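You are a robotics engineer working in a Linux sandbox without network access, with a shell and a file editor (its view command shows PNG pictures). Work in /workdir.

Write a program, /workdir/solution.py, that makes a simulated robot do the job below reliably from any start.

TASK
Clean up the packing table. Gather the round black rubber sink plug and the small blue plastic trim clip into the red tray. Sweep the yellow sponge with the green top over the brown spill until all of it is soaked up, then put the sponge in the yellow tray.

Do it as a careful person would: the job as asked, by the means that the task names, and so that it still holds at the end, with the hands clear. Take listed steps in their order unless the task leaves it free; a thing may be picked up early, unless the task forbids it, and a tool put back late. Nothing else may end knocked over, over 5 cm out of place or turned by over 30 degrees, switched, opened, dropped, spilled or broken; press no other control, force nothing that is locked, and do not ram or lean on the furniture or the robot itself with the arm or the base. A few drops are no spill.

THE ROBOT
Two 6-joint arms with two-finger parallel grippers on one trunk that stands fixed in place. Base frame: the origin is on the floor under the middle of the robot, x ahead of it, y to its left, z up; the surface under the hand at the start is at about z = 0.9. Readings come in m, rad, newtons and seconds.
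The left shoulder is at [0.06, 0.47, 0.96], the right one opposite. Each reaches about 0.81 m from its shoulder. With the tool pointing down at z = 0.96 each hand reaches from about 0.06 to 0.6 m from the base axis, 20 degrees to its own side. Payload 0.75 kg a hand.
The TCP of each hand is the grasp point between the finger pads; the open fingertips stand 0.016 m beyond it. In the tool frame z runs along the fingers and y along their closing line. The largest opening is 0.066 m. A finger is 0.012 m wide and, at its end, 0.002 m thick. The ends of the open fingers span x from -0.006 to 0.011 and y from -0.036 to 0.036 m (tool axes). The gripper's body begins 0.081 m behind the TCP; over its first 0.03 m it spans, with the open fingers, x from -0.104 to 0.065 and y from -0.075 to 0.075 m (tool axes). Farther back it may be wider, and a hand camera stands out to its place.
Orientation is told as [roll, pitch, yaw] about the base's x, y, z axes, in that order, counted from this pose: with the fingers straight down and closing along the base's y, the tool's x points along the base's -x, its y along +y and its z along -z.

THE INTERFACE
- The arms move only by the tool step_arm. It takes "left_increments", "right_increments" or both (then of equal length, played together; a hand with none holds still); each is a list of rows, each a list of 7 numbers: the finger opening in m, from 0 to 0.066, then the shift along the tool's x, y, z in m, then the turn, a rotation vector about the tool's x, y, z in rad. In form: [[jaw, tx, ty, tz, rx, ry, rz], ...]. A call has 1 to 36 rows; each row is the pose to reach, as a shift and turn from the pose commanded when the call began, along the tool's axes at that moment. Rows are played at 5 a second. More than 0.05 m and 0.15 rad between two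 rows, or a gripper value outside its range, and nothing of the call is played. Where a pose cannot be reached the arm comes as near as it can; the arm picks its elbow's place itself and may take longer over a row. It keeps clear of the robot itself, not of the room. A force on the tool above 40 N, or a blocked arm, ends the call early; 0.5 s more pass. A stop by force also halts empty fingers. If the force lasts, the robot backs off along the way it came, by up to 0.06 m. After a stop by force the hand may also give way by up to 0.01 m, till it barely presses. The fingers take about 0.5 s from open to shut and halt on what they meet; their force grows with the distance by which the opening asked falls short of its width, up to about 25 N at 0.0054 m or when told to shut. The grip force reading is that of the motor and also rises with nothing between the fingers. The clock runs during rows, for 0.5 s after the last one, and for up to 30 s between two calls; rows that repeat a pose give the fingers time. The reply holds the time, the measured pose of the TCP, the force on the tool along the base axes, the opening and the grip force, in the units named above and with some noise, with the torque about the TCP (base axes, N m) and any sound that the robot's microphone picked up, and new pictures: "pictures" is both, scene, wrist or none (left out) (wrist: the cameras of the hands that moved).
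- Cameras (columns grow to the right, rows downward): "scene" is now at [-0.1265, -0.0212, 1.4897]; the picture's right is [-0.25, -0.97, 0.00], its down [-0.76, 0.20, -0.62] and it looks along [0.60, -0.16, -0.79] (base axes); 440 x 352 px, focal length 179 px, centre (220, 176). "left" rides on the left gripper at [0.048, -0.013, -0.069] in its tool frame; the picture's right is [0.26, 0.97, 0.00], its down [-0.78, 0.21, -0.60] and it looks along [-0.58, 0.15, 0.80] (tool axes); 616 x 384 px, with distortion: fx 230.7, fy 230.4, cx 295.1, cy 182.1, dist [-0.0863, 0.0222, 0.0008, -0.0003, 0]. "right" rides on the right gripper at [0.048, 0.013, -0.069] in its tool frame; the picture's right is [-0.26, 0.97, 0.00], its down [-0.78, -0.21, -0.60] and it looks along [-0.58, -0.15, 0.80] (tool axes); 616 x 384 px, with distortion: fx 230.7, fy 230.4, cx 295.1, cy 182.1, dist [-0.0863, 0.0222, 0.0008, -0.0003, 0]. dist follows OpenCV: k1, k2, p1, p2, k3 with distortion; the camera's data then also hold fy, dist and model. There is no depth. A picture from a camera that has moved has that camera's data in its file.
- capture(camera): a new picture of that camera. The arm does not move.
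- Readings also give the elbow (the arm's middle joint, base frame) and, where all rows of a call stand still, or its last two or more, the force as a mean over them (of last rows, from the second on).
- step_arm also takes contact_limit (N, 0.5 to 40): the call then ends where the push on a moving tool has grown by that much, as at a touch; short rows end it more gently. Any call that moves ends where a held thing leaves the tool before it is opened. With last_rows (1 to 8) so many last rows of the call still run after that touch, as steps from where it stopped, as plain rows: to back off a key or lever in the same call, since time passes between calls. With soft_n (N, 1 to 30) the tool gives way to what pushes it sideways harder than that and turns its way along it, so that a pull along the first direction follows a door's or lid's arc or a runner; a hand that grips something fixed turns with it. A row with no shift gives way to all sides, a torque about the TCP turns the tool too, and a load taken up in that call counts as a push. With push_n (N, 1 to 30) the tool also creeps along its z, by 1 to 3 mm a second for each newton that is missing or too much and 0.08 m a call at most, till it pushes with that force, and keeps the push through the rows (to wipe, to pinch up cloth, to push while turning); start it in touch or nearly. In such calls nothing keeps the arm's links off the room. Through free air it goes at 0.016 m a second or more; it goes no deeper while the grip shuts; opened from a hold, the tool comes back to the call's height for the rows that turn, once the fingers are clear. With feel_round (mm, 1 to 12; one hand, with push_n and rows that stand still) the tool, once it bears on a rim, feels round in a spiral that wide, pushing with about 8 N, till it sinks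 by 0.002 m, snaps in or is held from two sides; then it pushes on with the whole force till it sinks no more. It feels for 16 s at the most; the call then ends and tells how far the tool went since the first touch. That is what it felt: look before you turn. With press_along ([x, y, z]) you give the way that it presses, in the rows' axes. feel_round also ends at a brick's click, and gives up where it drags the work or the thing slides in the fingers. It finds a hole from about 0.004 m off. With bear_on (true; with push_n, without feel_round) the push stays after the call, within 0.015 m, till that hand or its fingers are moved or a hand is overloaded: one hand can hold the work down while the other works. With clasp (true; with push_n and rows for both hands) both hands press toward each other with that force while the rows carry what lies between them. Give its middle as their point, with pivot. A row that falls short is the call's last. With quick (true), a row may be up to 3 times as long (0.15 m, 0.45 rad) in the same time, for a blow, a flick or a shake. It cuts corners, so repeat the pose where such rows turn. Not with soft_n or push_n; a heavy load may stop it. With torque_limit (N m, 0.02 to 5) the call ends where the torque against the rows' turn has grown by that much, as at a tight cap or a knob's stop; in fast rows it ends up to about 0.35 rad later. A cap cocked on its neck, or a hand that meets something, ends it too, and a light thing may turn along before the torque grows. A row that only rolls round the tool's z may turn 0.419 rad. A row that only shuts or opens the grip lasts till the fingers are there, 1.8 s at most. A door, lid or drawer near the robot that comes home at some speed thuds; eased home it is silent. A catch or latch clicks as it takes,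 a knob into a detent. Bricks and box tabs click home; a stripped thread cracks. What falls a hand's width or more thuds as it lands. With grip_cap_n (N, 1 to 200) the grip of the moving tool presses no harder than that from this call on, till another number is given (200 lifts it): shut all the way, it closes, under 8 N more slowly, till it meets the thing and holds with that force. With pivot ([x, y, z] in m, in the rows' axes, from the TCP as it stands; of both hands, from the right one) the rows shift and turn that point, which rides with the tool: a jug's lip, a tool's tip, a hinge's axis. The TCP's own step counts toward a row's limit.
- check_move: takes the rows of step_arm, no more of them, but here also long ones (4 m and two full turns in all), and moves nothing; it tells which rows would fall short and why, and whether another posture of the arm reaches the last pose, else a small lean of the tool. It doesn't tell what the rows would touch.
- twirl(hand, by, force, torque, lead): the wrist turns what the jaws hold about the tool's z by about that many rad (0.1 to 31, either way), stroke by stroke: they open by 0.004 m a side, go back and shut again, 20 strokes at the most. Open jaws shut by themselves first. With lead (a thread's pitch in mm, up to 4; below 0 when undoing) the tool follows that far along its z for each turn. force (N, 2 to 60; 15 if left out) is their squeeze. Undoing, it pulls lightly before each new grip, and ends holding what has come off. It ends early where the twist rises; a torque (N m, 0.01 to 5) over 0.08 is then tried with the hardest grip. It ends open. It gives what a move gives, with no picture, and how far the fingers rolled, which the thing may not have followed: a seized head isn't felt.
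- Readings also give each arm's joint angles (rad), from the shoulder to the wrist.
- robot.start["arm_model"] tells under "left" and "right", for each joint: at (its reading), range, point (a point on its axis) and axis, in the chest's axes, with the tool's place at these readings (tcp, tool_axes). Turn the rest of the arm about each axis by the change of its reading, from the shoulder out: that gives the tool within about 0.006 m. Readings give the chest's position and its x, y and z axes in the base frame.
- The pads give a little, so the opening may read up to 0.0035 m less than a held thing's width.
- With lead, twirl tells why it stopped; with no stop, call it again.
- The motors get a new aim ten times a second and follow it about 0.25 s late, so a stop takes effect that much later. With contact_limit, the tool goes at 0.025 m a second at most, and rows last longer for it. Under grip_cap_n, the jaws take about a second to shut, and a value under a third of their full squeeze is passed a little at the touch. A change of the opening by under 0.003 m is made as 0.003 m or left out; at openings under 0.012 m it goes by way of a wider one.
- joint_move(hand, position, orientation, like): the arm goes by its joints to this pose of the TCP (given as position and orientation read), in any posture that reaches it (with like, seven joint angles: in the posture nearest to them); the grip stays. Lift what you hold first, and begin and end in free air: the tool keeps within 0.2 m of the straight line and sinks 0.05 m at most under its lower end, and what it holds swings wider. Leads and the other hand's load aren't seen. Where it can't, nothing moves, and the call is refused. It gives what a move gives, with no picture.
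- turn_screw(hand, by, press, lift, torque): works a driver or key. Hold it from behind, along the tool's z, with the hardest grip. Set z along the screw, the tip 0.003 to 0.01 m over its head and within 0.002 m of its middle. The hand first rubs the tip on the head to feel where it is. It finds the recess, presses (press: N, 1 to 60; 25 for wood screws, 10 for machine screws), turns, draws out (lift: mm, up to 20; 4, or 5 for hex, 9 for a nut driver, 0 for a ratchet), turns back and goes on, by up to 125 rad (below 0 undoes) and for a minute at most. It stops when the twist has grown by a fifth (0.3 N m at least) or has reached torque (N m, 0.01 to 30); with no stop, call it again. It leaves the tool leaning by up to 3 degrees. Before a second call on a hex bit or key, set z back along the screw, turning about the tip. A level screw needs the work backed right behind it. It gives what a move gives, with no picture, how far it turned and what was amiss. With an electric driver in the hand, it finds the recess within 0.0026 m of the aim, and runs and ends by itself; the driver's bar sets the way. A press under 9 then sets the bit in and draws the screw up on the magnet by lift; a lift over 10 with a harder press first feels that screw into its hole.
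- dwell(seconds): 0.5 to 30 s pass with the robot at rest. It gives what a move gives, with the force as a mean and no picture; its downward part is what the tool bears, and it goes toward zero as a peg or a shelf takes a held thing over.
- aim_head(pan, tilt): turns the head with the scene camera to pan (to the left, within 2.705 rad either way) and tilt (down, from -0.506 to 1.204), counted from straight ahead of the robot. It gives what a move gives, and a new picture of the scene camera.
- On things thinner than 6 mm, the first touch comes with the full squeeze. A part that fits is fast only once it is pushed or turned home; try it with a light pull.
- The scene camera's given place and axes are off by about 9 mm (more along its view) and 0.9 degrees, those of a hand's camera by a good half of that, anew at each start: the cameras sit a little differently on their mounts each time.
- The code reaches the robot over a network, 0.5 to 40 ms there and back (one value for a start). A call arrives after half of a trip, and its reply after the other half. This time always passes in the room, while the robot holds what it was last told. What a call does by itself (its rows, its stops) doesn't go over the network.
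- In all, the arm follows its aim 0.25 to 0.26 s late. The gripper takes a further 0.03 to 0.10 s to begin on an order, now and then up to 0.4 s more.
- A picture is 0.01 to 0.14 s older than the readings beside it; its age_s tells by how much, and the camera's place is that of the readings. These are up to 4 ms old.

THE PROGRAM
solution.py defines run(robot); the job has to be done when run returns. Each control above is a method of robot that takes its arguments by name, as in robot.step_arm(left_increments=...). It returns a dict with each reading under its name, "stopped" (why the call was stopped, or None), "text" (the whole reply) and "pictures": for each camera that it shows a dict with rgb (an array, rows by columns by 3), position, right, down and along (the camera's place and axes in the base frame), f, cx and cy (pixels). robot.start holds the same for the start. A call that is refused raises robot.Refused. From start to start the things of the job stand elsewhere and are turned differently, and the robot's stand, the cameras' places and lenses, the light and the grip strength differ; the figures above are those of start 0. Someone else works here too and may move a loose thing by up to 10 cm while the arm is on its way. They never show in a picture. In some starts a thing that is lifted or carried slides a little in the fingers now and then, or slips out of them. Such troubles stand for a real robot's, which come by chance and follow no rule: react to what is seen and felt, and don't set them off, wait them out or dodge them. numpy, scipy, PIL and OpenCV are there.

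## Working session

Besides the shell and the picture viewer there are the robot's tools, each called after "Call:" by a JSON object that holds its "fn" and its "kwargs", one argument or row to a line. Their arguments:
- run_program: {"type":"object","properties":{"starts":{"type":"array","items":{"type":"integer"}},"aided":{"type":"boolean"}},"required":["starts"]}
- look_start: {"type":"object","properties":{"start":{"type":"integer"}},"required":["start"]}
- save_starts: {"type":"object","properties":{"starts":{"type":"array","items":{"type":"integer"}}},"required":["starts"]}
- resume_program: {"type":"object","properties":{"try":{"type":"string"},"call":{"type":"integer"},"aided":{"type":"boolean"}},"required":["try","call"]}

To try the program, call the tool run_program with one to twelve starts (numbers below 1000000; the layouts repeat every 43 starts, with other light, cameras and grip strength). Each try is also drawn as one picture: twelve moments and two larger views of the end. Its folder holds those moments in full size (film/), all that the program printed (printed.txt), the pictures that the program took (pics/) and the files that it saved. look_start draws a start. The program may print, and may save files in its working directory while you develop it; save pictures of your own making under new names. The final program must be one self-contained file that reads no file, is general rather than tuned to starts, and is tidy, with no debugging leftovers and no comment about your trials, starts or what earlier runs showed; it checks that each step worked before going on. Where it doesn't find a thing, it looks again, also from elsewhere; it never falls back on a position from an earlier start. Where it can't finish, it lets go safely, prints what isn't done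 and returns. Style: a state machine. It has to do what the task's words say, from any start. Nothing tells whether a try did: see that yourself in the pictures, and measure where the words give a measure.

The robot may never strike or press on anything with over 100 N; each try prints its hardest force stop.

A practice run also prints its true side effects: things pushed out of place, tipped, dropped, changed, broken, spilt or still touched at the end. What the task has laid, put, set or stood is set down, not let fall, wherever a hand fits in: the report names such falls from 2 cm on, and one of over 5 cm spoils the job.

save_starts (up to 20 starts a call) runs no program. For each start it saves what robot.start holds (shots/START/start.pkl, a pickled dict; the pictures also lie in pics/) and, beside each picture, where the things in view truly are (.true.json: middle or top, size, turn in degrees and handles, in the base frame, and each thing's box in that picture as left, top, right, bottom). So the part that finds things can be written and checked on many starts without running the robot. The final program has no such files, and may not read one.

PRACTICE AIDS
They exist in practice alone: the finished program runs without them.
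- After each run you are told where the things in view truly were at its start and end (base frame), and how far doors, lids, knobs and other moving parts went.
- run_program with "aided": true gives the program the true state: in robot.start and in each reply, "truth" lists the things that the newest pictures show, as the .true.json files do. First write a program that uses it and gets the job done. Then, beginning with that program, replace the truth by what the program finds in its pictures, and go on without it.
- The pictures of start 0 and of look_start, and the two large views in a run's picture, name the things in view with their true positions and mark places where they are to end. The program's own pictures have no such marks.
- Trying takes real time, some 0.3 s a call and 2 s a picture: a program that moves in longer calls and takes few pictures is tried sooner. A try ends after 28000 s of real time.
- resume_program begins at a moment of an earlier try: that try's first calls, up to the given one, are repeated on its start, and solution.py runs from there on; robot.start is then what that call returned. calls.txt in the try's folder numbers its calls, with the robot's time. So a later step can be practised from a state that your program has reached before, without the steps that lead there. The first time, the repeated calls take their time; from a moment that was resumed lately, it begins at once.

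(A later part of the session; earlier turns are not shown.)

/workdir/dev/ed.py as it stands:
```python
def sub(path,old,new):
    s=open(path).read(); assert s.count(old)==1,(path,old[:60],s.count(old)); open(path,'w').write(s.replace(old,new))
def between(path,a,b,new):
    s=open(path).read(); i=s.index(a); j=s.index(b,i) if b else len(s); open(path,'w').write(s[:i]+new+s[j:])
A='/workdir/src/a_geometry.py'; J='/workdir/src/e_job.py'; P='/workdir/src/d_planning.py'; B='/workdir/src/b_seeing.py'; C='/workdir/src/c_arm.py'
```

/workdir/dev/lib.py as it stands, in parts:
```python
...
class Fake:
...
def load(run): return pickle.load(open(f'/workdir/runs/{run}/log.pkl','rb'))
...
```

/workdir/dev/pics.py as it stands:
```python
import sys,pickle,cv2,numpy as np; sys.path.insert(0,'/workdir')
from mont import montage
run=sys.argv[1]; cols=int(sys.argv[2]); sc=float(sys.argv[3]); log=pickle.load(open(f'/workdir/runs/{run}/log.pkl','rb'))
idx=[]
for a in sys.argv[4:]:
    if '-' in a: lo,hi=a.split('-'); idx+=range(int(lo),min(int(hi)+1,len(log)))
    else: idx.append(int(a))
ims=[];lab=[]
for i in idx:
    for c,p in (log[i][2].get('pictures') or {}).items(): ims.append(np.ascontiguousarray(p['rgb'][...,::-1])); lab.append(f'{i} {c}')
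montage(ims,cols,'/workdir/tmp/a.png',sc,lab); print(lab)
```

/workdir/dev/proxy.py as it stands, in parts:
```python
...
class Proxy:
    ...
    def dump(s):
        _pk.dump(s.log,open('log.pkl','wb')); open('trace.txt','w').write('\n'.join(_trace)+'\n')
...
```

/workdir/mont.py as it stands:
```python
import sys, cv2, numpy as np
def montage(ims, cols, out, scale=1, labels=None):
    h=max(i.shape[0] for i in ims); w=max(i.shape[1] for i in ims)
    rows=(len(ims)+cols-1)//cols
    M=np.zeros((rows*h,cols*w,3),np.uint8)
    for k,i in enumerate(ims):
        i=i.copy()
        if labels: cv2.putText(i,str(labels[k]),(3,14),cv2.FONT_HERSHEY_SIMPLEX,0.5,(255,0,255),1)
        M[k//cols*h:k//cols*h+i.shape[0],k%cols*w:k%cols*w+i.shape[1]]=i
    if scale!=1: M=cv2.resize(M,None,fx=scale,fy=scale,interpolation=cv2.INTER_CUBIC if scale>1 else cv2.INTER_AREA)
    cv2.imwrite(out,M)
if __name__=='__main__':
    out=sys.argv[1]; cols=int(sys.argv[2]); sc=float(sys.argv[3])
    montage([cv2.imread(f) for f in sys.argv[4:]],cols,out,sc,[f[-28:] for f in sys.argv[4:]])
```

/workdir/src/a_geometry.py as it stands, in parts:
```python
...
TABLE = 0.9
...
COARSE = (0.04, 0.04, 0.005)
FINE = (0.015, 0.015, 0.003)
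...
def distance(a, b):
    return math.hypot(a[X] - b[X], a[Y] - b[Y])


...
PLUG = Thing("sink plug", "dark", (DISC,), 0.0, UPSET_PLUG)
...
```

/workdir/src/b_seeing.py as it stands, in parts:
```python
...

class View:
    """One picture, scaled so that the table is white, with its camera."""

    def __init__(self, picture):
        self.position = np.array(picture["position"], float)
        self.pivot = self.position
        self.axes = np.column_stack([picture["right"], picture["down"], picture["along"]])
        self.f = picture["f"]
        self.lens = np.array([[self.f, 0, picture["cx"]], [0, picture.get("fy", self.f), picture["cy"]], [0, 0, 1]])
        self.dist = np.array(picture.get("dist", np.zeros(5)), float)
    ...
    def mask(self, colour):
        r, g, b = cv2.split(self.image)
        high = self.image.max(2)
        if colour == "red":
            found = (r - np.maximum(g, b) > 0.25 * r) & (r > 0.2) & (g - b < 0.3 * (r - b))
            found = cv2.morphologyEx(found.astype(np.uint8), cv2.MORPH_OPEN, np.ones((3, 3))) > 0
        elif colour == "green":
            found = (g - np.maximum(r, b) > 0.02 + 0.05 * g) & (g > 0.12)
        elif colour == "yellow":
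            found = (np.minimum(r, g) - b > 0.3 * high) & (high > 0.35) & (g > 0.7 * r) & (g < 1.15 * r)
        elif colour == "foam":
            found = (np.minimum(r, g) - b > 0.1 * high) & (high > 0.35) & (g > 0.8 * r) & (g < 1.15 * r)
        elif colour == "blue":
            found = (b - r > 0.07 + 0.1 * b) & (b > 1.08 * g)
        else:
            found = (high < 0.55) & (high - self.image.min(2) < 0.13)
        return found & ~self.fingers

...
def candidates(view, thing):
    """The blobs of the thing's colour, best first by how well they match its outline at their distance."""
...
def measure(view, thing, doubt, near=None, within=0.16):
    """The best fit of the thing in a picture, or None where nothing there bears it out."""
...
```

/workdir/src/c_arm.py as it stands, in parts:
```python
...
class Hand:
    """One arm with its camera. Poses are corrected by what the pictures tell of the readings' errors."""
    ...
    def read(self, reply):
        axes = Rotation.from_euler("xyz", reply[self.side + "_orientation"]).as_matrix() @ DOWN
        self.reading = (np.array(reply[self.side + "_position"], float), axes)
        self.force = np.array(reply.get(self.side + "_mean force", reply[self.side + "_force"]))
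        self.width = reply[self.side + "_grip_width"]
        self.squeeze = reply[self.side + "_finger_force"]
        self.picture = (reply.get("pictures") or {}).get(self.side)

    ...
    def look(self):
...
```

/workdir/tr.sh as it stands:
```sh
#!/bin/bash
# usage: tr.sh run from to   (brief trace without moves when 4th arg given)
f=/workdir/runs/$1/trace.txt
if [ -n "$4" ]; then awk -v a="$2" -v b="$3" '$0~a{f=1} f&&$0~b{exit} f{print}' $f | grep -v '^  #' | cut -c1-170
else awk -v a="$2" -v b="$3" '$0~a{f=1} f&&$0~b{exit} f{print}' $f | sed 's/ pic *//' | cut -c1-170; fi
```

Call:
{"fn": "run_program", "kwargs": {
  "starts": [3,8,11,17,18,23,55,10],
  "aided": true
}}

```text
start 3: the program ran to its end; ended at 775 s after 211 calls; force stops 0; side effects: none; picture: runs/046_start3/film.png
truly, at the start (base frame, m): trim clip middle [0.403, 0.346, 0.909], turned 179.0 degrees; parts tray middle [0.426, 0.131, 0.92], turned -27.0 degrees; sink plug middle [0.665, 0.199, 0.91], turned -20.0 degrees; sponge middle [0.319, -0.189, 0.916]; parts tray middle [0.617, -0.133, 0.915], turned -152.0 degrees; brake pad box middle [0.38, -0.4, 0.937], turned -86.0 degrees
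truly, at the end (base frame, m): trim clip middle [0.403, 0.346, 0.909], turned 179.0 degrees; parts tray middle [0.426, 0.131, 0.92], turned -27.0 degrees; sink plug middle [0.743, 0.16, 0.91], turned -26.0 degrees; sponge middle [0.319, -0.189, 0.916]; parts tray middle [0.617, -0.133, 0.915], turned -152.0 degrees; fuel filter box middle [0.38, -0.58, 0.97], turned -98.0 degrees; brake pad box middle [0.38, -0.4, 0.937], turned -86.0 degrees; parts tray middle [0.37, -0.8, 0.93], turned -90.0 degrees
pushed to [0.75]
FIND_PART: the sink plug is nowhere to be seen
FIND_PART: the sink plug is nowhere to be seen
FIND_PART: the sink plug is nowhere to be seen
FIND_PART: the sink plug is nowhere to be seen
FIND_PART: the sink plug is nowhere to be seen
FIND_PART: the sink plug is nowhere to be seen
FIND_PART: the sink plug is nowhere to be seen
FIND_PART: the sink plug is nowhere to be seen
FIND_PART: the sink plug is nowhere to be seen
FIND_PART: the sink plug is nowhere to be seen
Not done: putting away the sink plug

start 8: the program ran to its end; ended at 259 s after 145 calls; force stops 0; side effects: none; picture: runs/046_start8/film.png
truly, at the start (base frame, m): trim clip middle [0.497, 0.209, 0.909], turned 7.0 degrees; parts tray middle [0.476, 0.081, 0.92], turned -38.0 degrees; sink plug middle [0.665, 0.185, 0.91], turned 162.0 degrees; sponge middle [0.413, -0.248, 0.916]; parts tray middle [0.596, -0.099, 0.915], turned -81.0 degrees; brake pad box middle [0.43, -0.4, 0.937], turned -86.0 degrees
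truly, at the end (base frame, m): trim clip middle [0.497, 0.209, 0.909], turned 7.0 degrees; parts tray middle [0.465, 0.04, 0.92], turned -44.0 degrees; sink plug middle [0.468, -0.003, 0.927], turned 156.0 degrees; sponge middle [0.413, -0.248, 0.916]; parts tray middle [0.596, -0.099, 0.915], turned -81.0 degrees; fuel filter box middle [0.43, -0.58, 0.97], turned -98.0 degrees; brake pad box middle [0.43, -0.4, 0.937], turned -86.0 degrees; parts tray middle [0.42, -0.8, 0.93], turned -90.0 degrees
truly, parts that move: top packing table drawer slides from 0 (shut) to 336 (open) mm: 0 at the start, 0 to 0 on the way, 0 at the end
pushed to [0.767]
SET_DOWN_PART: the sink plug slipped out of the fingers
PICK_PART: the fingers met something above the sink plug
PICK_PART: the fingers met something above the sink plug
PICK_PART: the fingers met something above the sink plug
PICK_PART: the fingers missed the sink plug
PICK_PART: the fingers met something above the sink plug
PICK_PART: the fingers missed the sink plug
PICK_PART: the fingers missed the sink plug
The job is done.

start 11: the program crashed; ended at 38 s after 19 calls; force stops 1, the hardest at 40 N; side effects: sink plug is still touched; picture: runs/046_start11/film.png
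truly, at the start (base frame, m): trim clip middle [0.481, 0.203, 0.909], turned 24.0 degrees; parts tray middle [0.45, 0.096, 0.92], turned 90.0 degrees; sink plug middle [0.66, 0.209, 0.91], turned -61.0 degrees; sponge middle [0.403, -0.212, 0.916]; parts tray middle [0.553, -0.172, 0.915], turned -75.0 degrees; brake pad box middle [0.43, -0.4, 0.937], turned -86.0 degrees
truly, at the end (base frame, m): parts tray middle [0.45, 0.096, 0.92], turned 90.0 degrees; sink plug middle [0.671, 0.206, 0.91], turned -60.0 degrees; sponge middle [0.403, -0.212, 0.916]; parts tray middle [0.553, -0.172, 0.915], turned -75.0 degrees; marker pen middle [0.851, 0.214, 0.909], turned 55.0 degrees; fuel filter box middle [0.43, -0.58, 0.97], turned -98.0 degrees; brake pad box middle [0.43, -0.4, 0.937], turned -86.0 degrees; pen middle [0.99, 0.264, 0.905], turned 95.0 degrees; tape dispenser middle [0.941, 0.008, 0.936], turned 66.0 degrees; oil filter box middle [0.497, 0.186, 0.532], turned -92.0 degrees; oil filter box middle [0.497, 0.288, 0.532], turned -90.0 degrees; oil filter box middle [0.499, 0.086, 0.532], turned -88.0 degrees; parts tray middle [0.42, -0.8, 0.93], turned -90.0 degrees
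Traceback (most recent call last):
  File "solution.py", line 1442, in run
    try: _main(p)
         ~~~~~^^^
  File "solution.py", line 1411, in run
    h.nudge(h.within_reach(pointing(h.shoulder[:2]+r*heading(b),0.008,b,0.7+0.25*(r-d+0.03)/(far-d)),0.015),stride=0.006)
    ~~~~~~~^^^^^^^^^^^^^^^^^^^^^^^^^^^^^^^^^^^^^^^^^^^^^^^^^^^^^^^^^^^^^^^^^^^^^^^^^^^^^^^^^^^^^^^^^^^^^^^^^^^^^^^^^^^^^^
  File "solution.py", line 579, in nudge
    self.move(self.aim + goal - self.pose, **options)
    ~~~~~~~~~^^^^^^^^^^^^^^^^^^^^^^^^^^^^^^^^^^^^^^^^
  File "solution.py", line 575, in move
    raise Setback(f"the {self.side} arm was stopped on its way")
<run_path>.Setback: the left arm was stopped on its way

start 17: the program crashed; ended at 34 s after 20 calls; force stops 1, the hardest at 40 N; side effects: scrap tray is still touched; picture: runs/046_start17/film.png
truly, at the start (base frame, m): trim clip middle [0.336, 0.311, 0.909], turned -5.0 degrees; parts tray middle [0.451, 0.25, 0.92], turned -137.0 degrees; sink plug middle [0.627, 0.201, 0.91], turned -107.0 degrees; sponge middle [0.353, -0.188, 0.916]; parts tray middle [0.544, -0.135, 0.915], turned -25.0 degrees; brake pad box middle [0.38, -0.35, 0.937], turned -86.0 degrees
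truly, at the end (base frame, m): trim clip middle [0.336, 0.311, 0.909], turned -5.0 degrees; parts tray middle [0.496, 0.23, 0.92], turned -137.0 degrees; sink plug middle [0.674, 0.132, 0.91], turned -99.0 degrees; sponge middle [0.353, -0.188, 0.916]; parts tray middle [0.544, -0.135, 0.915], turned -25.0 degrees; marker pen middle [0.801, 0.264, 0.909], turned 55.0 degrees; fuel filter box middle [0.38, -0.53, 0.97], turned -98.0 degrees; tape dispenser middle [0.891, 0.058, 0.936], turned 66.0 degrees; brake pad box middle [0.38, -0.35, 0.937], turned -86.0 degrees; pen middle [0.94, 0.314, 0.905], turned 95.0 degrees; parts tray middle [0.37, -0.75, 0.93], turned -90.0 degrees; oil filter box middle [0.447, 0.236, 0.532], turned -92.0 degrees; oil filter box middle [0.449, 0.136, 0.532], turned -88.0 degrees
Traceback (most recent call last):
  File "solution.py", line 1442, in run
    try: _main(p)
         ~~~~~^^^
  File "solution.py", line 1411, in run
    h.nudge(h.within_reach(pointing(h.shoulder[:2]+r*heading(b),0.008,b,0.7+0.25*(r-d+0.03)/(far-d)),0.015),stride=0.006)
    ~~~~~~~^^^^^^^^^^^^^^^^^^^^^^^^^^^^^^^^^^^^^^^^^^^^^^^^^^^^^^^^^^^^^^^^^^^^^^^^^^^^^^^^^^^^^^^^^^^^^^^^^^^^^^^^^^^^^^
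  File "solution.py", line 579, in nudge
    self.move(self.aim + goal - self.pose, **options)
    ~~~~~~~~~^^^^^^^^^^^^^^^^^^^^^^^^^^^^^^^^^^^^^^^^
  File "solution.py", line 575, in move
    raise Setback(f"the {self.side} arm was stopped on its way")
<run_path>.Setback: the left arm was stopped on its way

start 18: the program ran to its end; ended at 110 s after 63 calls; force stops 0; side effects: none; picture: runs/046_start18/film.png
truly, at the start (base frame, m): trim clip middle [0.31, 0.103, 0.909], turned 83.0 degrees; parts tray middle [0.42, 0.102, 0.92], turned 136.0 degrees; sink plug middle [0.642, 0.207, 0.91], turned -97.0 degrees; sponge middle [0.381, -0.245, 0.916]; parts tray middle [0.577, -0.169, 0.915], turned 113.0 degrees; brake pad box middle [0.38, -0.4, 0.937], turned -86.0 degrees
truly, at the end (base frame, m): trim clip middle [0.31, 0.103, 0.909], turned 83.0 degrees; parts tray middle [0.417, 0.101, 0.92], turned 135.0 degrees; sink plug middle [0.424, 0.082, 0.914], turned -160.0 degrees; sponge middle [0.381, -0.245, 0.916]; parts tray middle [0.577, -0.169, 0.915], turned 113.0 degrees; fuel filter box middle [0.38, -0.58, 0.97], turned -98.0 degrees; brake pad box middle [0.38, -0.4, 0.937], turned -86.0 degrees; parts tray middle [0.37, -0.8, 0.93], turned -90.0 degrees
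pushed to [0.76]
The job is done.

start 23: the program ran to its end; ended at 103 s after 60 calls; force stops 0; side effects: none; picture: runs/046_start23/film.png
truly, at the start (base frame, m): trim clip middle [0.322, 0.262, 0.909], turned -142.0 degrees; parts tray middle [0.472, 0.12, 0.92], turned 94.0 degrees; sink plug middle [0.658, 0.244, 0.91], turned 44.0 degrees; sponge middle [0.301, -0.133, 0.916]; parts tray middle [0.561, -0.082, 0.915], turned 67.0 degrees; brake pad box middle [0.38, -0.35, 0.937], turned -86.0 degrees
truly, at the end (base frame, m): parts tray middle [0.473, 0.12, 0.92], turned 94.0 degrees; sink plug middle [0.453, 0.116, 0.914], turned 72.0 degrees; sponge middle [0.301, -0.133, 0.916]; parts tray middle [0.561, -0.082, 0.915], turned 67.0 degrees; fuel filter box middle [0.38, -0.53, 0.97], turned -98.0 degrees; brake pad box middle [0.38, -0.35, 0.937], turned -86.0 degrees; parts tray middle [0.37, -0.75, 0.93], turned -90.0 degrees
pushed to [0.616]
The job is done.

start 55: the program ran to its end; ended at 137 s after 59 calls; force stops 0; side effects: none; picture: runs/046_start55/film.png
truly, at the start (base frame, m): trim clip middle [0.318, 0.247, 0.909], turned 75.0 degrees; parts tray middle [0.392, 0.039, 0.92], turned 125.0 degrees; sink plug middle [0.571, 0.037, 0.91], turned -6.0 degrees; sponge middle [0.368, -0.282, 0.916]; parts tray middle [0.597, -0.106, 0.915], turned 66.0 degrees; brake pad box middle [0.38, -0.45, 0.937], turned -86.0 degrees
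truly, at the end (base frame, m): parts tray middle [0.392, 0.039, 0.92], turned 125.0 degrees; sink plug middle [0.65, -0.036, 0.91], turned -14.0 degrees; sponge middle [0.368, -0.282, 0.916]; parts tray middle [0.597, -0.106, 0.915], turned 66.0 degrees; brake pad box middle [0.38, -0.45, 0.937], turned -86.0 degrees; fuel filter box middle [0.38, -0.63, 0.97], turned -98.0 degrees
pushed to [0.777]
PICK_PART: it lies out of reach
PICK_PART: it lies out of reach
PICK_PART: it lies out of reach
PICK_PART: it lies out of reach
PICK_PART: the sink plug is not where it was
PICK_PART: it lies out of reach
PICK_PART: it lies out of reach
PICK_PART: it lies out of reach
PICK_PART: it lies out of reach
PICK_PART: it lies out of reach
Not done: putting away the sink plug

start 10: the program ran to its end; ended at 123 s after 52 calls; force stops 0; side effects: none; picture: runs/046_start10/film.png
truly, at the start (base frame, m): trim clip middle [0.369, 0.324, 0.909], turned -165.0 degrees; parts tray middle [0.449, 0.218, 0.92], turned 36.0 degrees; sink plug middle [0.631, 0.24, 0.91], turned -68.0 degrees; sponge middle [0.409, -0.198, 0.916]; parts tray middle [0.568, -0.135, 0.915], turned -38.0 degrees; brake pad box middle [0.43, -0.35, 0.937], turned -86.0 degrees
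truly, at the end (base frame, m): parts tray middle [0.449, 0.218, 0.92], turned 36.0 degrees; sink plug middle [0.768, 0.174, 0.91], turned -84.0 degrees; sponge middle [0.409, -0.198, 0.916]; parts tray middle [0.568, -0.135, 0.915], turned -38.0 degrees; fuel filter box middle [0.43, -0.53, 0.97], turned -98.0 degrees; brake pad box middle [0.43, -0.35, 0.937], turned -86.0 degrees; parts tray middle [0.42, -0.75, 0.93], turned -90.0 degrees
pushed to [0.767]
PICK_PART: it lies out of reach
PICK_PART: it lies out of reach
PICK_PART: it lies out of reach
PICK_PART: it lies out of reach
PICK_PART: it lies out of reach
PICK_PART: it lies out of reach
PICK_PART: it lies out of reach
PICK_PART: it lies out of reach
PICK_PART: it lies out of reach
PICK_PART: it lies out of reach
Not done: putting away the sink plug
```

```bash
cd /workdir && ./tr.sh 046_start3 'STATE FIND_PART' 'SETBACK' | head -50; echo; ./tr.sh 046_start8 'STATE PICK_PART' 'STATE WITHDRAW' | grep -v "^    fit" | cut -c1-150 | head -70
```

```text
STATE FIND_PART
  #31 l t=54.8 n=17 p=[0.4124, 0.1629, 1.0867] o=[-0.063, -0.019, -0.712] F=[-16.44, 13.97, -12.09] w=0.0659 ff=0.1
    calibrate left 5 [0.0003 0.0027 0.0026] 0.0
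    fit red tray [0.4315 0.1325 1.1195] err [0.7 0.1] 0.0035 match 0.93 misfit 0.38 shown 1.00 belied 0.00
    see red tray  [0.4315 0.1325 1.1195] twist [ 3.1 -2.2 -0. ] rise 0.0041
    in tray sink plug []
  #32 l t=58.1 n=13 p=[0.6564, 0.2201, 1.0157] o=[-0.089, -0.648, -0.34] F=[5.1, -1.6, 7.6] w=0.0659 ff=0.1
    fit sink plug [0.7378 0.172  0.8333] err [1.1 0.6] -0.0079 match 0.22 misfit 76.91 shown 0.83 belied 0.17
  #33 l t=63.5 n=23 p=[0.2216, 0.4708, 1.1132] o=[-0.078, -0.002, -0.497] F=[9.57, -0.49, 7.33] w=0.0659 ff=0.0
  #34 aim_head {'pan': 0.0, 'tilt': 0.8}
  #35 l t=69.3 n=21 p=[0.6571, 0.224, 1.0128] o=[-0.085, -0.637, -0.339] F=[-11.3, 4.7, -0.1] w=0.0659 ff=0.0
  #36 l t=73.3 n=17 p=[0.3037, 0.1176, 1.0832] o=[-0.028, 0.051, -0.002] F=[3.6, -4.58, -4.23] w=0.0659 ff=0.0
  #37 l t=77.7 n=19 p=[0.6634, 0.2203, 1.0076] o=[-0.089, -0.672, -0.33] F=[-17.7, 5.4, -1.2] w=0.0659 ff=0.1
    fit sink plug [0.7117 0.1937 9.0404] err [-0.3 -1.1] -0.0042 match 0.22 misfit 72.32 shown 0.03 belied 0.97
  #38 l t=82.3 n=19 p=[0.2753, 0.2863, 1.0927] o=[-0.054, 0.038, 0.0] F=[11.24, -8.07, 5.91] w=0.0659 ff=0.1
  #39 l t=86.7 n=19 p=[0.6667, 0.2142, 1.011] o=[-0.098, -0.709, -0.33] F=[5.2, -3.4, 6.9] w=0.0659 ff=0.1
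    fit sink plug [ 0.7175  0.1805 15.6384] err [0.8 1.9] -0.0079 match 0.23 misfit 76.51 shown 0.79 belied 0.21
  #40 l t=90.2 n=13 p=[0.655, 0.4479, 1.0143] o=[-0.073, -0.403, -0.002] F=[-10.8, -0.5, -6.83] w=0.0659 ff=0.1
    fit sink plug [0.7144 0.4592 0.1771] err [-0.7  2.9] -0.0344 match 0.13 misfit 8.93 shown 0.08 belied 0.92
  #41 l t=93.5 n=13 p=[0.4456, 0.3003, 1.086] o=[-0.056, 0.056, 0.003] F=[20.44, -7.6, 7.57] w=0.0659 ff=0.1
  #42 l t=96.9 n=14 p=[0.6693, 0.2106, 1.0067] o=[-0.093, -0.7, -0.339] F=[-27.6, 10.7, -6.8] w=0.0659 ff=0.0
    fit sink plug [ 0.7179  0.1834 15.1209] err [1.5 2. ] -0.009 match 0.22 misfit 76.75 shown 0.81 belied 0.19
  #43 l t=100.9 n=15 p=[0.4329, 0.0962, 1.0768] o=[-0.225, -0.133, 0.007] F=[1.75, -1.5, -7.25] w=0.0659 ff=0.0
  #44 l t=104.5 n=15 p=[0.6631, 0.2158, 1.0128] o=[-0.092, -0.689, -0.34] F=[-1.5, 0.7, 4.0] w=0.0659 ff=0.1
    fit sink plug [0.7395 0.1713 0.8402] err [1.1 0.4] -0.0075 match 0.22 misfit 77.51 shown 0.83 belied 0.17
  #45 l t=109.5 n=21 p=[0.2221, 0.098, 1.0828] o=[-0.019, 0.043, 0.002] F=[0.26, 0.24, -9.29] w=0.0659 ff=0.0
  #46 l t=114.3 n=21 p=[0.6666, 0.2235, 1.0122] o=[-0.092, -0.687, -0.32] F=[-9.1, 2.8, 0.7] w=0.0659 ff=0.0
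    fit sink plug [0.7407 0.1717 0.8191] err [1.1 0.3] -0.0073 match 0.22 misfit 81.12 shown 0.83 belied 0.17
  #47 l t=118.9 n=19 p=[0.3226, -0.0317, 1.0749] o=[-0.394, -0.15, 0.007] F=[6.08, -10.14, -0.08] w=0.0659 ff=0.1
  #48 l t=123.3 n=19 p=[0.6659, 0.2208, 1.008] o=[-0.096, -0.676, -0.328] F=[-21.6, 8.7, -4.6] w=0.0659 ff=0.0
    fit sink plug [ 0.7175  0.1837 15.4596] err [1.1 1.7] -0.0081 match 0.22 misfit 78.53 shown 0.77 belied 0.23

STATE PICK_PART
    choose: slack 0.0087 room 0.0051 cost 0.0210
  #33 l t=60.2 n=7 p=[0.6822, 0.174, 0.9646] o=[0.099, -0.962, -0.522] F=[4.7, -1.6, 5.3] w=0.066 ff=0.1
    see sink plug  [0.7561 0.1325 0.1336] twist [-4.2 -0.3 -0. ] rise -0.0032
    choose: slack 0.0083 room 0.0074 cost 0.0207
  #34 l t=61.8 n=4 p=[0.7071, 0.1552, 0.9392] o=[0.091, -0.932, -0.524] F=[-25.6, 14.2, -2.0] w=0.066 ff=0.2
    see sink plug  [0.7539 0.1346 0.6667] twist [-6.2  1.2  0. ] rise -0.0027
  #35 l t=62.6 n=1 p=[0.7072, 0.1551, 0.9394] o=[0.091, -0.932, -0.524] F=[-25.35, 13.02, -1.45] w=0.066 ff=0.0
  #36 l t=63.9 n=4 p=[0.7371, 0.1424, 0.9297] o=[0.178, -0.954, -0.599] F=[-28.43, 15.34, -1.22] w=0.066 ff=0.0
  #37 l t=65.1 n=3 p=[0.7373, 0.1424, 0.9238] o=[0.184, -0.958, -0.606] F=[7.79, -3.12, 5.2] w=0.066 ff=0.1
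  #38 l t=66.2 n=3 p=[0.7367, 0.142, 0.9193] o=[0.184, -0.958, -0.607] F=[8.73, -4.38, 4.72] w=0.066 ff=0.0
  #39 l t=67.3 n=3 p=[0.7371, 0.142, 0.9178] o=[0.183, -0.965, -0.604] F=[10.26, -4.91, 7.28] w=0.066 ff=0.1
  #40 l t=68.5 n=3 p=[0.7376, 0.1419, 0.9181] o=[0.19, -0.968, -0.609] F=[6.07, -3.17, 8.21] w=0.0659 ff=0.0
  #41 l t=69.6 n=3 p=[0.7382, 0.1416, 0.9177] o=[0.185, -0.979, -0.604] F=[14.19, -7.13, 10.96] w=0.0658 ff=0.0
  #42 l t=70.5 n=2 p=[0.7382, 0.1416, 0.9177] o=[0.184, -0.979, -0.604] F=[-6.5, 3.6, 7.2] w=0.0658 ff=0.0
    lowered, off [ 0.0021 -0.0016  0.0011  0.0086  0.0401 -0.0069]
  #43 l t=72.8 n=3 p=[0.7355, 0.1353, 0.9173] o=[0.175, -0.983, -0.599] F=[2.22, -2.81, 7.12] w=0.0428 ff=12.0{'grip_cap_n': 15}  
  #44 l t=73.7 n=2 p=[0.7352, 0.1352, 0.9174] o=[0.185, -0.993, -0.613] F=[27.6, -15.6, 3.7] w=0.043 ff=11.3{'grip_cap_n': 10}  
STATE SET_DOWN_PART
  #45 l t=77.6 n=17 p=[0.4434, 0.1108, 0.9928] o=[0.091, -0.157, -0.775] F=[17.63, -16.8, 2.8] w=0.0422 ff=8.8
    see red tray  [0.4803 0.0703 0.9134] twist [-5.6  0.4  0. ] rise -0.0028
    choose: slack 0.0350 room 0.0024 cost -0.0077
  #46 l t=81.5 n=12 p=[0.4813, 0.0455, 1.0082] o=[0.024, -0.545, -1.457] F=[-21.3, 14.9, -8.2] w=0.0422 ff=9.5
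  #47 l t=82.7 n=3 p=[0.4847, 0.0451, 0.9824] o=[0.03, -0.55, -1.466] F=[4.3, -3.7, 7.0] w=0.0422 ff=9.7
  #48 l t=83.8 n=3 p=[0.4841, 0.0467, 0.9722] o=[0.023, -0.541, -1.455] F=[3.16, -2.47, 5.94] w=0.0422 ff=9.4
  #49 l t=84.9 n=3 p=[0.4846, 0.0474, 0.9629] o=[0.024, -0.539, -1.452] F=[3.86, -2.47, 6.64] w=0.0421 ff=9.6
  #50 l t=86.6 n=3 p=[0.4834, 0.0466, 0.9515] o=[0.019, -0.544, -1.45] F=[-11.0, 8.5, -4.7] w=0.0092 ff=0.0stopped in row 2 (left hand): the held thin
  #51 l t=87.5 n=2 p=[0.4844, 0.0465, 0.9516] o=[0.026, -0.545, -1.452] F=[5.1, -3.6, 3.3] w=0.0 ff=18.0
SETBACK the sink plug slipped out of the fingers
  #52 l t=88.8 n=3 p=[0.4843, 0.0461, 0.951] o=[0.026, -0.546, -1.452] F=[7.91, -5.27, 4.19] w=0.006 ff=0.1
  #53 l t=90.0 n=3 p=[0.4824, 0.0469, 0.9864] o=[-0.002, -0.522, -1.438] F=[-2.1, 2.0, -8.8] w=0.006 ff=0.2
  #54 l t=91.3 n=2 p=[0.4824, 0.0468, 0.9875] o=[-0.002, -0.524, -1.438] F=[0.45, -0.47, -6.05] w=0.066 ff=0.1
STATE FIND_PART
  #55 l t=94.4 n=13 p=[0.432, 0.1161, 1.0689] o=[0.079, -0.197, -0.778] F=[0.83, 0.1, -7.8] w=0.066 ff=0.1
    see red tray  [0.4849 0.0699 2.4664] twist [-4.1  0.7  0. ] rise 0.0012
    in tray sink plug []
  #56 l t=96.3 n=6 p=[0.4447, 0.0786, 1.0469] o=[0.066, -0.274, -0.81] F=[-10.25, 11.79, -3.97] w=0.066 ff=0.0
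    see sink plug  [0.491  0.0292 0.4952] twist [-2.5  2.5  0.1] rise -0.0198
STATE PICK_PART
    choose: slack 0.0350 room -0.0199 cost 0.0050
  #57 l t=99.4 n=11 p=[0.4795, 0.0628, 1.0172] o=[0.066, -0.379, -1.321] F=[-19.8, 16.4, -8.8] w=0.066 ff=0.2
    see sink plug UPSET [0.4889 0.0284 3.6426] twist [-3.7  4.2  0.1] rise -0.0088
    choose: slack 0.0316 room -0.0159 cost 0.0195
  #58 l t=101.5 n=5 p=[0.4886, 0.0462, 0.974] o=[0.101, -0.358, -1.504] F=[3.0, -1.6, 6.4] w=0.066 ff=0.0
    see sink plug UPSET [0.4902 0.0286 3.7319] twist [-4.   5.   0.1] rise -0.0091
  #59 l t=102.5 n=1 p=[0.4884, 0.0461, 0.9735] o=[0.101, -0.356, -1.504] F=[2.36, -1.12, 5.46] w=0.066 ff=0.0
  #60 l t=103.6 n=3 p=[0.4897, 0.0291, 0.9628] o=[0.134, -0.384, -1.518] F=[-6.88, 7.32, 1.26] w=0.066 ff=0.0
  #61 l t=104.7 n=3 p=[0.4902, 0.0289, 0.958] o=[0.133, -0.377, -1.505] F=[-14.26, 14.19, 0.71] w=0.0658 ff=0.0
  #62 l t=105.9 n=3 p=[0.4903, 0.0282, 0.9577] o=[0.136, -0.379, -1.518] F=[-0.97, 1.55, 12.92] w=0.0659 ff=0.1
  #63 l t=106.8 n=2 p=[0.4903, 0.0282, 0.9576] o=[0.134, -0.379, -1.513] F=[-18.0, 16.9, 4.7] w=0.0658 ff=0.1
    lowered, off [ 0.0003 -0.0017  0.0314 -0.0007  0.042   0.033 ]
SETBACK the fingers met something above the sink plug
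  #64 l t=108.1 n=4 p=[0.4896, 0.0291, 0.9951] o=[0.185, -0.438, -1.519] F=[22.5, -21.6, 5.0] w=0.066 ff=0.1
STATE FIND_PART
  #65 l t=111.9 n=16 p=[0.441, 0.1114, 1.0794] o=[0.119, -0.263, -0.787] F=[16.81, -16.73, 6.88] w=0.066 ff=0.0
    see red tray  [0.4853 0.068  0.8973] twist [-4.6  0.7 -0.1] rise 0.0007
    in tray sink plug []
  #66 l t=113.7 n=6 p=[0.4451, 0.0761, 1.0425] o=[0.07, -0.297, -0.813] F=[-11.87, 13.15, -5.6] w=0.066 ff=0.0
    see sink plug  [ 0.4915  0.0285 -0.0932] twist [-2.7  2.5  0. ] rise -0.0208
STATE PICK_PART
    choose: slack 0.0348 room -0.0199 cost 0.0050
  #67 l t=116.5 n=10 p=[0.4797, 0.0638, 1.0178] o=[0.068, -0.384, -1.318] F=[-20.7, 17.1, -8.2] w=0.066 ff=0.1
    see sink plug UPSET [0.4894 0.0266 3.6758] twist [-4.1  3.9  0. ] rise -0.0094
    choose: slack 0.0334 room -0.0164 cost 0.0197
  #68 l t=118.5 n=5 p=[0.4878, 0.0465, 0.9728] o=[0.093, -0.372, -1.469] F=[-5.2, 6.5, 2.6] w=0.066 ff=0.1
    see sink plug UPSET [0.4892 0.0293 3.7366] twist [-4.7  5.1  0.1] rise -0.0113
  #69 l t=119.5 n=1 p=[0.4877, 0.0464, 0.9726] o=[0.093, -0.372, -1.469] F=[-5.89, 6.24, 1.57] w=0.066 ff=0.0
  #70 l t=120.7 n=3 p=[0.4894, 0.0305, 0.9629] o=[0.138, -0.393, -1.487] F=[0.75, 0.19, 4.67] w=0.066 ff=0.1
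  #71 l t=121.8 n=3 p=[0.4895, 0.0296, 0.9578] o=[0.132, -0.389, -1.478] F=[-14.01, 14.6, 0.84] w=0.0657 ff=0.0
  #72 l t=122.9 n=3 p=[0.4902, 0.0289, 0.9578] o=[0.132, -0.393, -1.48] F=[-3.07, 4.41, 11.17] w=0.0658 ff=0.0
```

View /workdir/runs/046_start8/film.png

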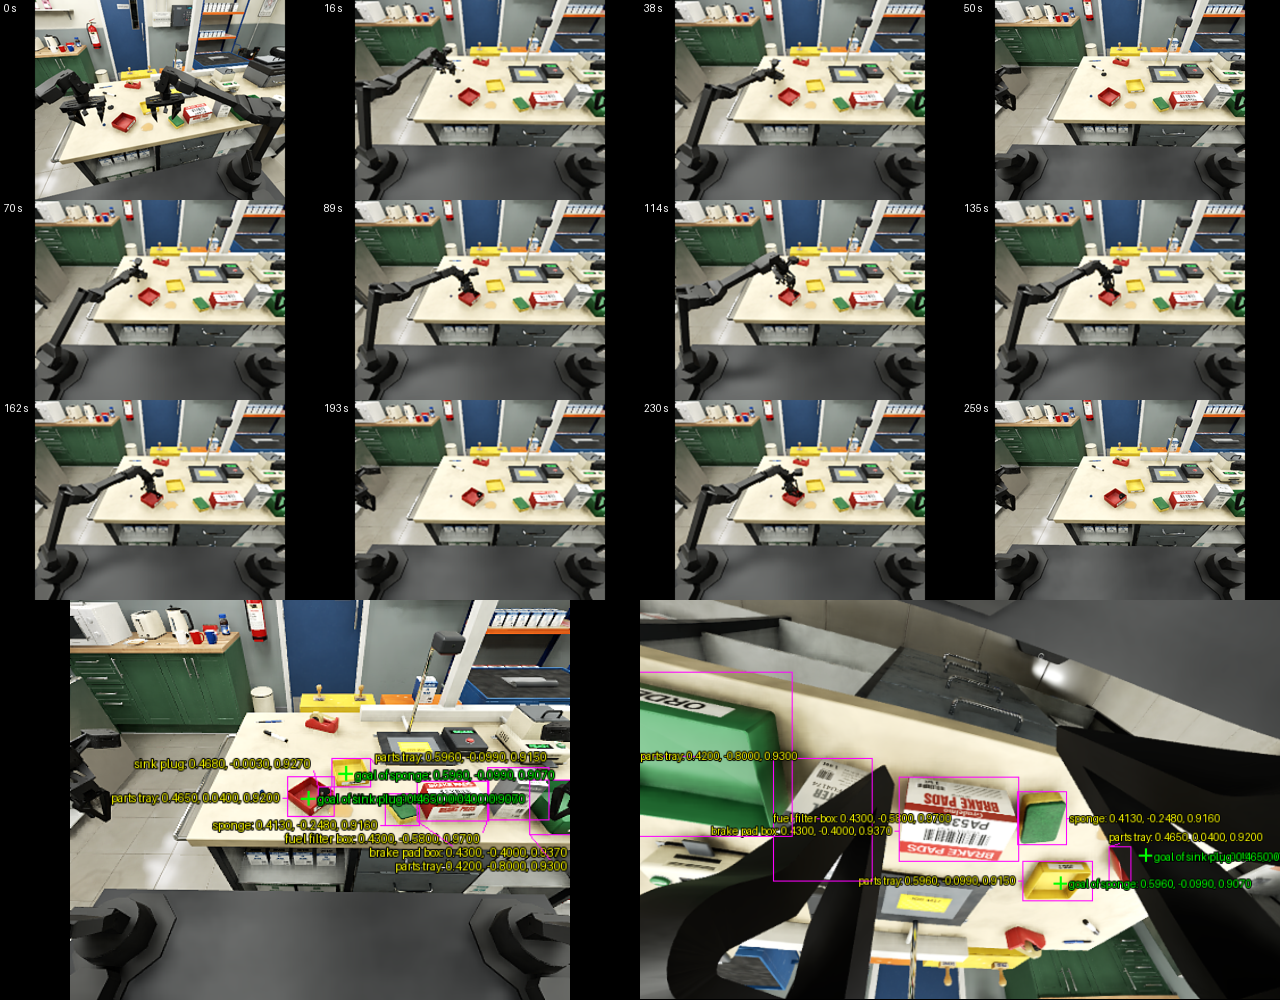

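```bash
cd /workdir && python3 dev/pics.py 046_start3 2 1.0 32 36 41 43
```

```text
['32 left', '36 left', '41 left', '43 left']
```

View /workdir/tmp/a.png

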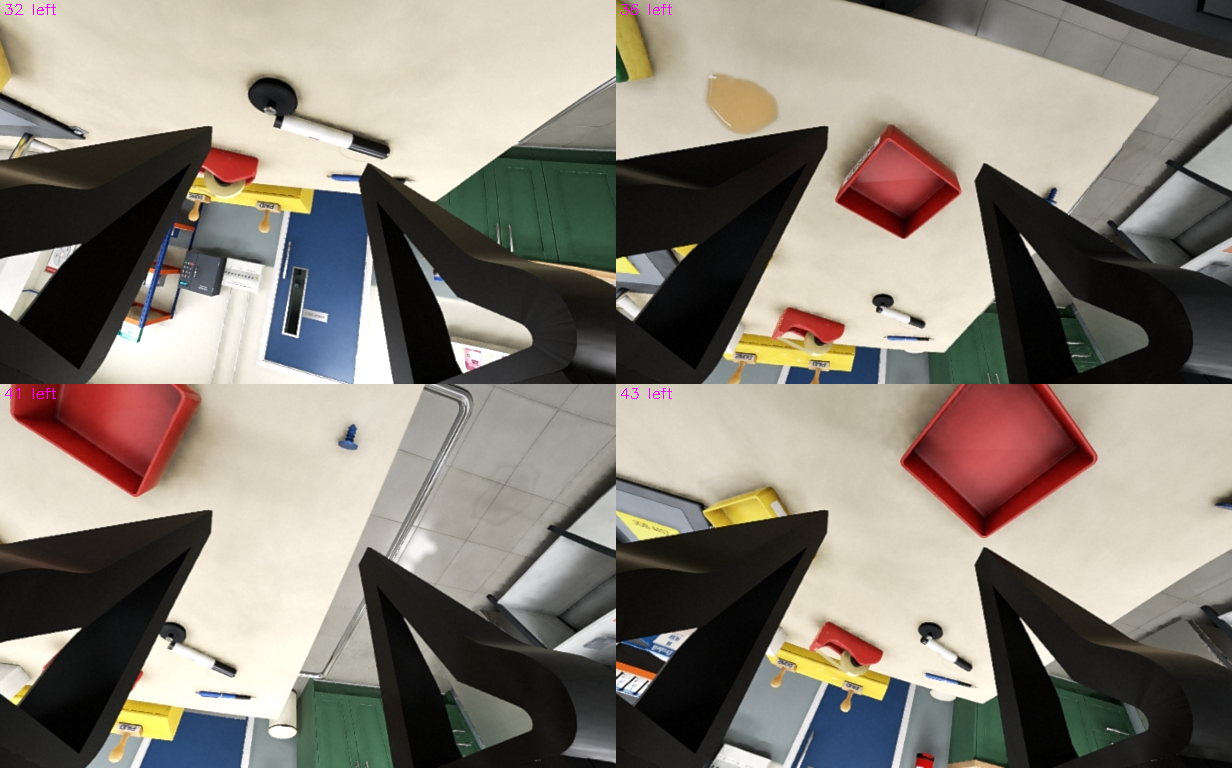

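```bash
cd /workdir && cat > tmp/plugfit.py <<'E'
exec(open('/workdir/dev/lib.py').read())
import os
res={}
for d in sorted(glob.glob('/workdir/runs/04[136]_start*')):
    t=open(d+'/trace.txt').read().splitlines(); log=pickle.load(open(d+'/log.pkl','rb')); h=Hand(Fake(log),'left'); n=0; cnt=0
    for l in t:
        m=re.match(r'  #(\d+) ',l)
        if m:
            n=int(m[1]); r=log[n][2]
            if 'left' in (r.get('pictures') or {}): h.read(r); h.look()
            if 'scene' in (r.get('pictures') or {}) and n<5:
                b=candidates(View(r['pictures']['scene']),PLUG); res[d[14:],n,'head']=[round(x.match,2) for x in b[:2]]
        m=re.match(r'    (see|fit) sink plug (UPSET )? ?\[ *([-\d.]+) +([-\d.]+)',l)
        if m and (d[14:],n) not in res and cnt<4:
            cnt+=1; f=measure(h.look(),PLUG,FINE,np.array([float(m[3]),float(m[4]),0]))
            res[d[14:],n]=None if f is None else np.r_[f.place[:2],f.misfit]
pickle.dump(res,open(sys.argv[1],'wb'))
E
python3 tmp/plugfit.py tmp/pf0.pkl
python3 - <<'E'
exec(open('/workdir/dev/ed.py').read())
sub(B,'''            found = (r - np.maximum(g, b) > 0.25 * r) & (r > 0.2) & (g - b < 0.3 * (r - b))
            found = cv2.morphologyEx(found.astype(np.uint8), cv2.MORPH_OPEN, np.ones((3, 3))) > 0
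''','''            found = thicker_than(3, (r - np.maximum(g, b) > 0.25 * r) & (r > 0.2) & (g - b < 0.3 * (r - b)))
''')
sub(B,'''            found = (high < 0.55) & (high - self.image.min(2) < 0.13)
''','''            shadow_line = 5 if self.position[Z] < TABLE + 0.4 else 1
            found = thicker_than(shadow_line, (high < 0.55) & (high - self.image.min(2) < 0.13))
''')
sub(B,'''class View:
''','''def thicker_than(pixels, mask):
    return cv2.morphologyEx(mask.astype(np.uint8), cv2.MORPH_OPEN, np.ones((pixels, pixels))) > 0


class View:
''')
E
python3 tmp/plugfit.py tmp/pf1.pkl; python3 - <<'E'
import pickle,numpy as np
a,b=[pickle.load(open(f'/workdir/tmp/pf{i}.pkl','rb')) for i in (0,1)]
ds=[]
for k in a:
    if len(k)==3: continue
    if a[k] is None or b[k] is None: print(k,a[k],b[k])
    else:
        ds.append(np.abs(a[k]-b[k])[:2].max())
        if ds[-1]>0.001: print(k,a[k].round(4),b[k].round(4))
print(len(ds),np.mean(ds))
E
```

```text
('043_start20', 5) [0.5761 0.0169 0.4924] [0.5771 0.0163 0.4932]
('046_start10', 32) None None
('046_start3', 32) None [0.74299723 0.15862658 0.74212105]
('046_start3', 37) None [0.74412936 0.15946169 0.7291516 ]
('046_start3', 39) None [0.74294513 0.16038229 0.64890556]
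('046_start55', 34) [ 0.65189555 -0.04080624  1.0664817 ] None
('046_start55', 37) [ 0.65158174 -0.04083021  1.1319858 ] None
('046_start8', 34) None None
58 0.00011607440904448612
```

```bash
cd /workdir && cat > tmp/ov.py <<'E'
exec(open('/workdir/dev/lib.py').read())
def dbg(*a): print(*a)
ims=[]
for run,n,near in (('046_start10',32,(0.775,0.17)),('046_start55',34,(0.655,-0.04)),('046_start8',34,(0.755,0.135)),('046_start8',33,(0.755,0.135))):
    log=load(run); h=Hand(Fake(log),'left')
    for k in range(1,n+1):
        if 'left' in (log[k][2].get('pictures') or {}): h.read(log[k][2]); h.look()
    v=h.look(); print(run,n); f=measure(v,PLUG,COARSE,np.r_[near,0])
    im=np.ascontiguousarray(h.picture['rgb'][...,::-1]); m=v.mask('dark').astype(np.uint8)
    cv2.drawContours(im,cv2.findContours(m,cv2.RETR_LIST,cv2.CHAIN_APPROX_NONE)[0],-1,(0,0,255),1); ims.append(im[:250,130:470])
montage(ims,2,'/workdir/tmp/a.png',1.6,['']*4)
E
python3 tmp/ov.py | grep -v calib
```

```text
046_start10 32
    fit sink plug [0.78   0.1821 0.0608] err [ 1.7 -7. ] -0.0015 match 0.76 misfit 0.50 shown 0.97 belied 0.03
046_start55 34
    fit sink plug [ 0.6499 -0.0416 -0.0952] err [-2.3 -1.5] -0.0146 match 0.84 misfit 1.06 shown 0.95 belied 0.04
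046_start8 34
    fit sink plug [0.7487 0.1349 0.3809] err [-8.1  6.3] -0.002 match 0.67 misfit 1.19 shown 0.89 belied 0.11
046_start8 33
    fit sink plug [ 0.7564  0.1329 -0.1167] err [-3.8 -0.4] -0.0031 match 0.90 misfit 0.46 shown 0.98 belied 0.02
```

View /workdir/tmp/a.png

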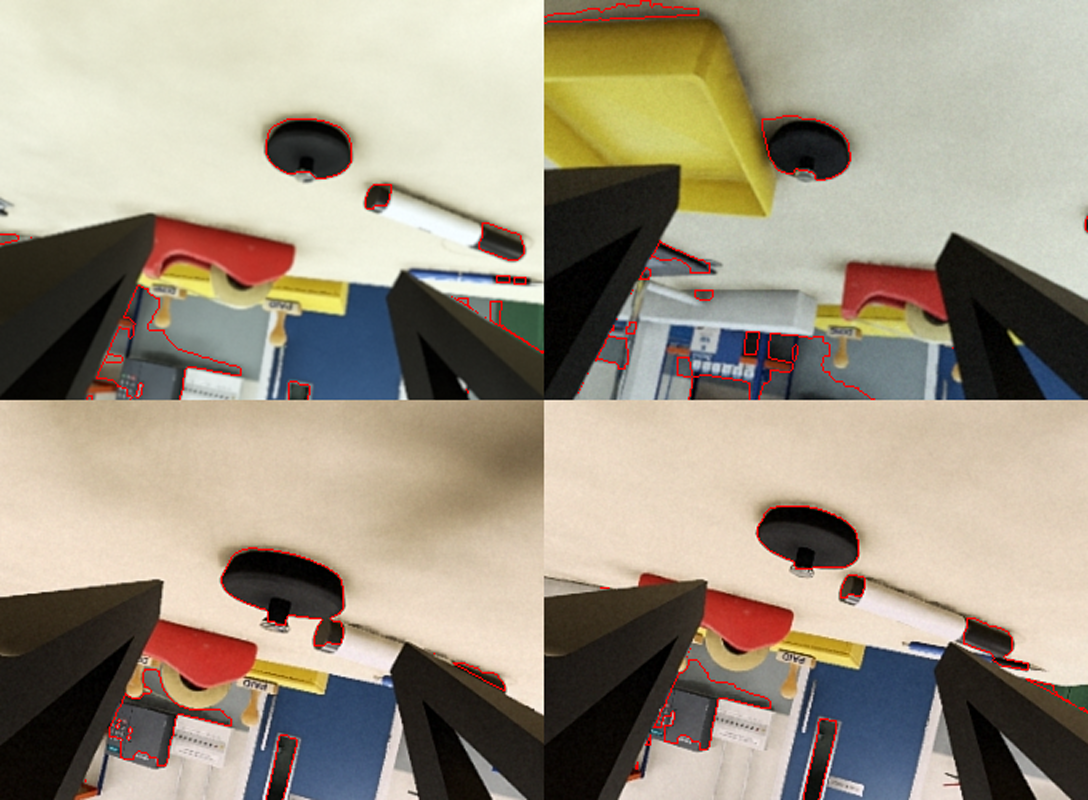

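```bash
cd /workdir && cat > tmp/plugb.py <<'E'
exec(open('/workdir/dev/lib.py').read())
import os
out=[]
for d in sorted(glob.glob('/workdir/runs/0[2-4]*_start*')):
    if not os.path.exists(d+'/trace.txt'): continue
    t=open(d+'/trace.txt').read().splitlines()
    if not any('see sink plug' in l for l in t): continue
    log=pickle.load(open(d+'/log.pkl','rb')); cnt=0
    for l in t:
        m=re.match(r'  #(\d+) ',l)
        if m: n=int(m[1])
        m=re.match(r'    see sink plug (UPSET )? ?\[ *([-\d.]+) +([-\d.]+)',l)
        if m and cnt<3 and 'left' in (log[n][2].get('pictures') or {}):
            cnt+=1; v=View(log[n][2]['pictures']['left']); near=np.array([float(m[2]),float(m[3])])
            b=[b for b in candidates(v,PLUG) if distance(b.place,near)<0.04]
            if not b: continue
            mk=np.zeros(v.image.shape[:2],np.uint8); cv2.drawContours(mk,[b[0].contour],-1,1,-1); mk=cv2.erode(mk,np.ones((5,5)))>0
            hi=v.image.max(2)[mk]; out.append((round(float(np.percentile(hi,85)),2),round(float(np.median(hi)),2),round(float(np.percentile(v.image.max(2),15)),2),d[14:],n))
out.sort(reverse=True); print(len(out)); [print(o) for o in out[:14]]; print(np.percentile([o[0] for o in out],[10,50,90]))
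E
python3 tmp/plugb.py
```

```text
134
(0.34, 0.28, 0.1, '029_start16', 6)
(0.32, 0.26, 0.12, '030_start9', 5)
(0.31, 0.26, 0.2, '043_start21', 7)
(0.31, 0.26, 0.12, '030_start5', 6)
(0.31, 0.26, 0.08, '029_start16', 5)
(0.3, 0.26, 0.11, '029_start16', 7)
(0.3, 0.25, 0.12, '043_start25', 6)
(0.3, 0.25, 0.12, '041_start90', 6)
(0.3, 0.25, 0.11, '041_start87', 6)
(0.3, 0.24, 0.13, '030_start5', 7)
(0.29, 0.26, 0.12, '041_start93', 6)
(0.29, 0.26, 0.11, '031_start45', 6)
(0.29, 0.25, 0.12, '041_start87', 7)
(0.29, 0.23, 0.13, '030_start9', 6)
[0.2  0.24 0.29]
```

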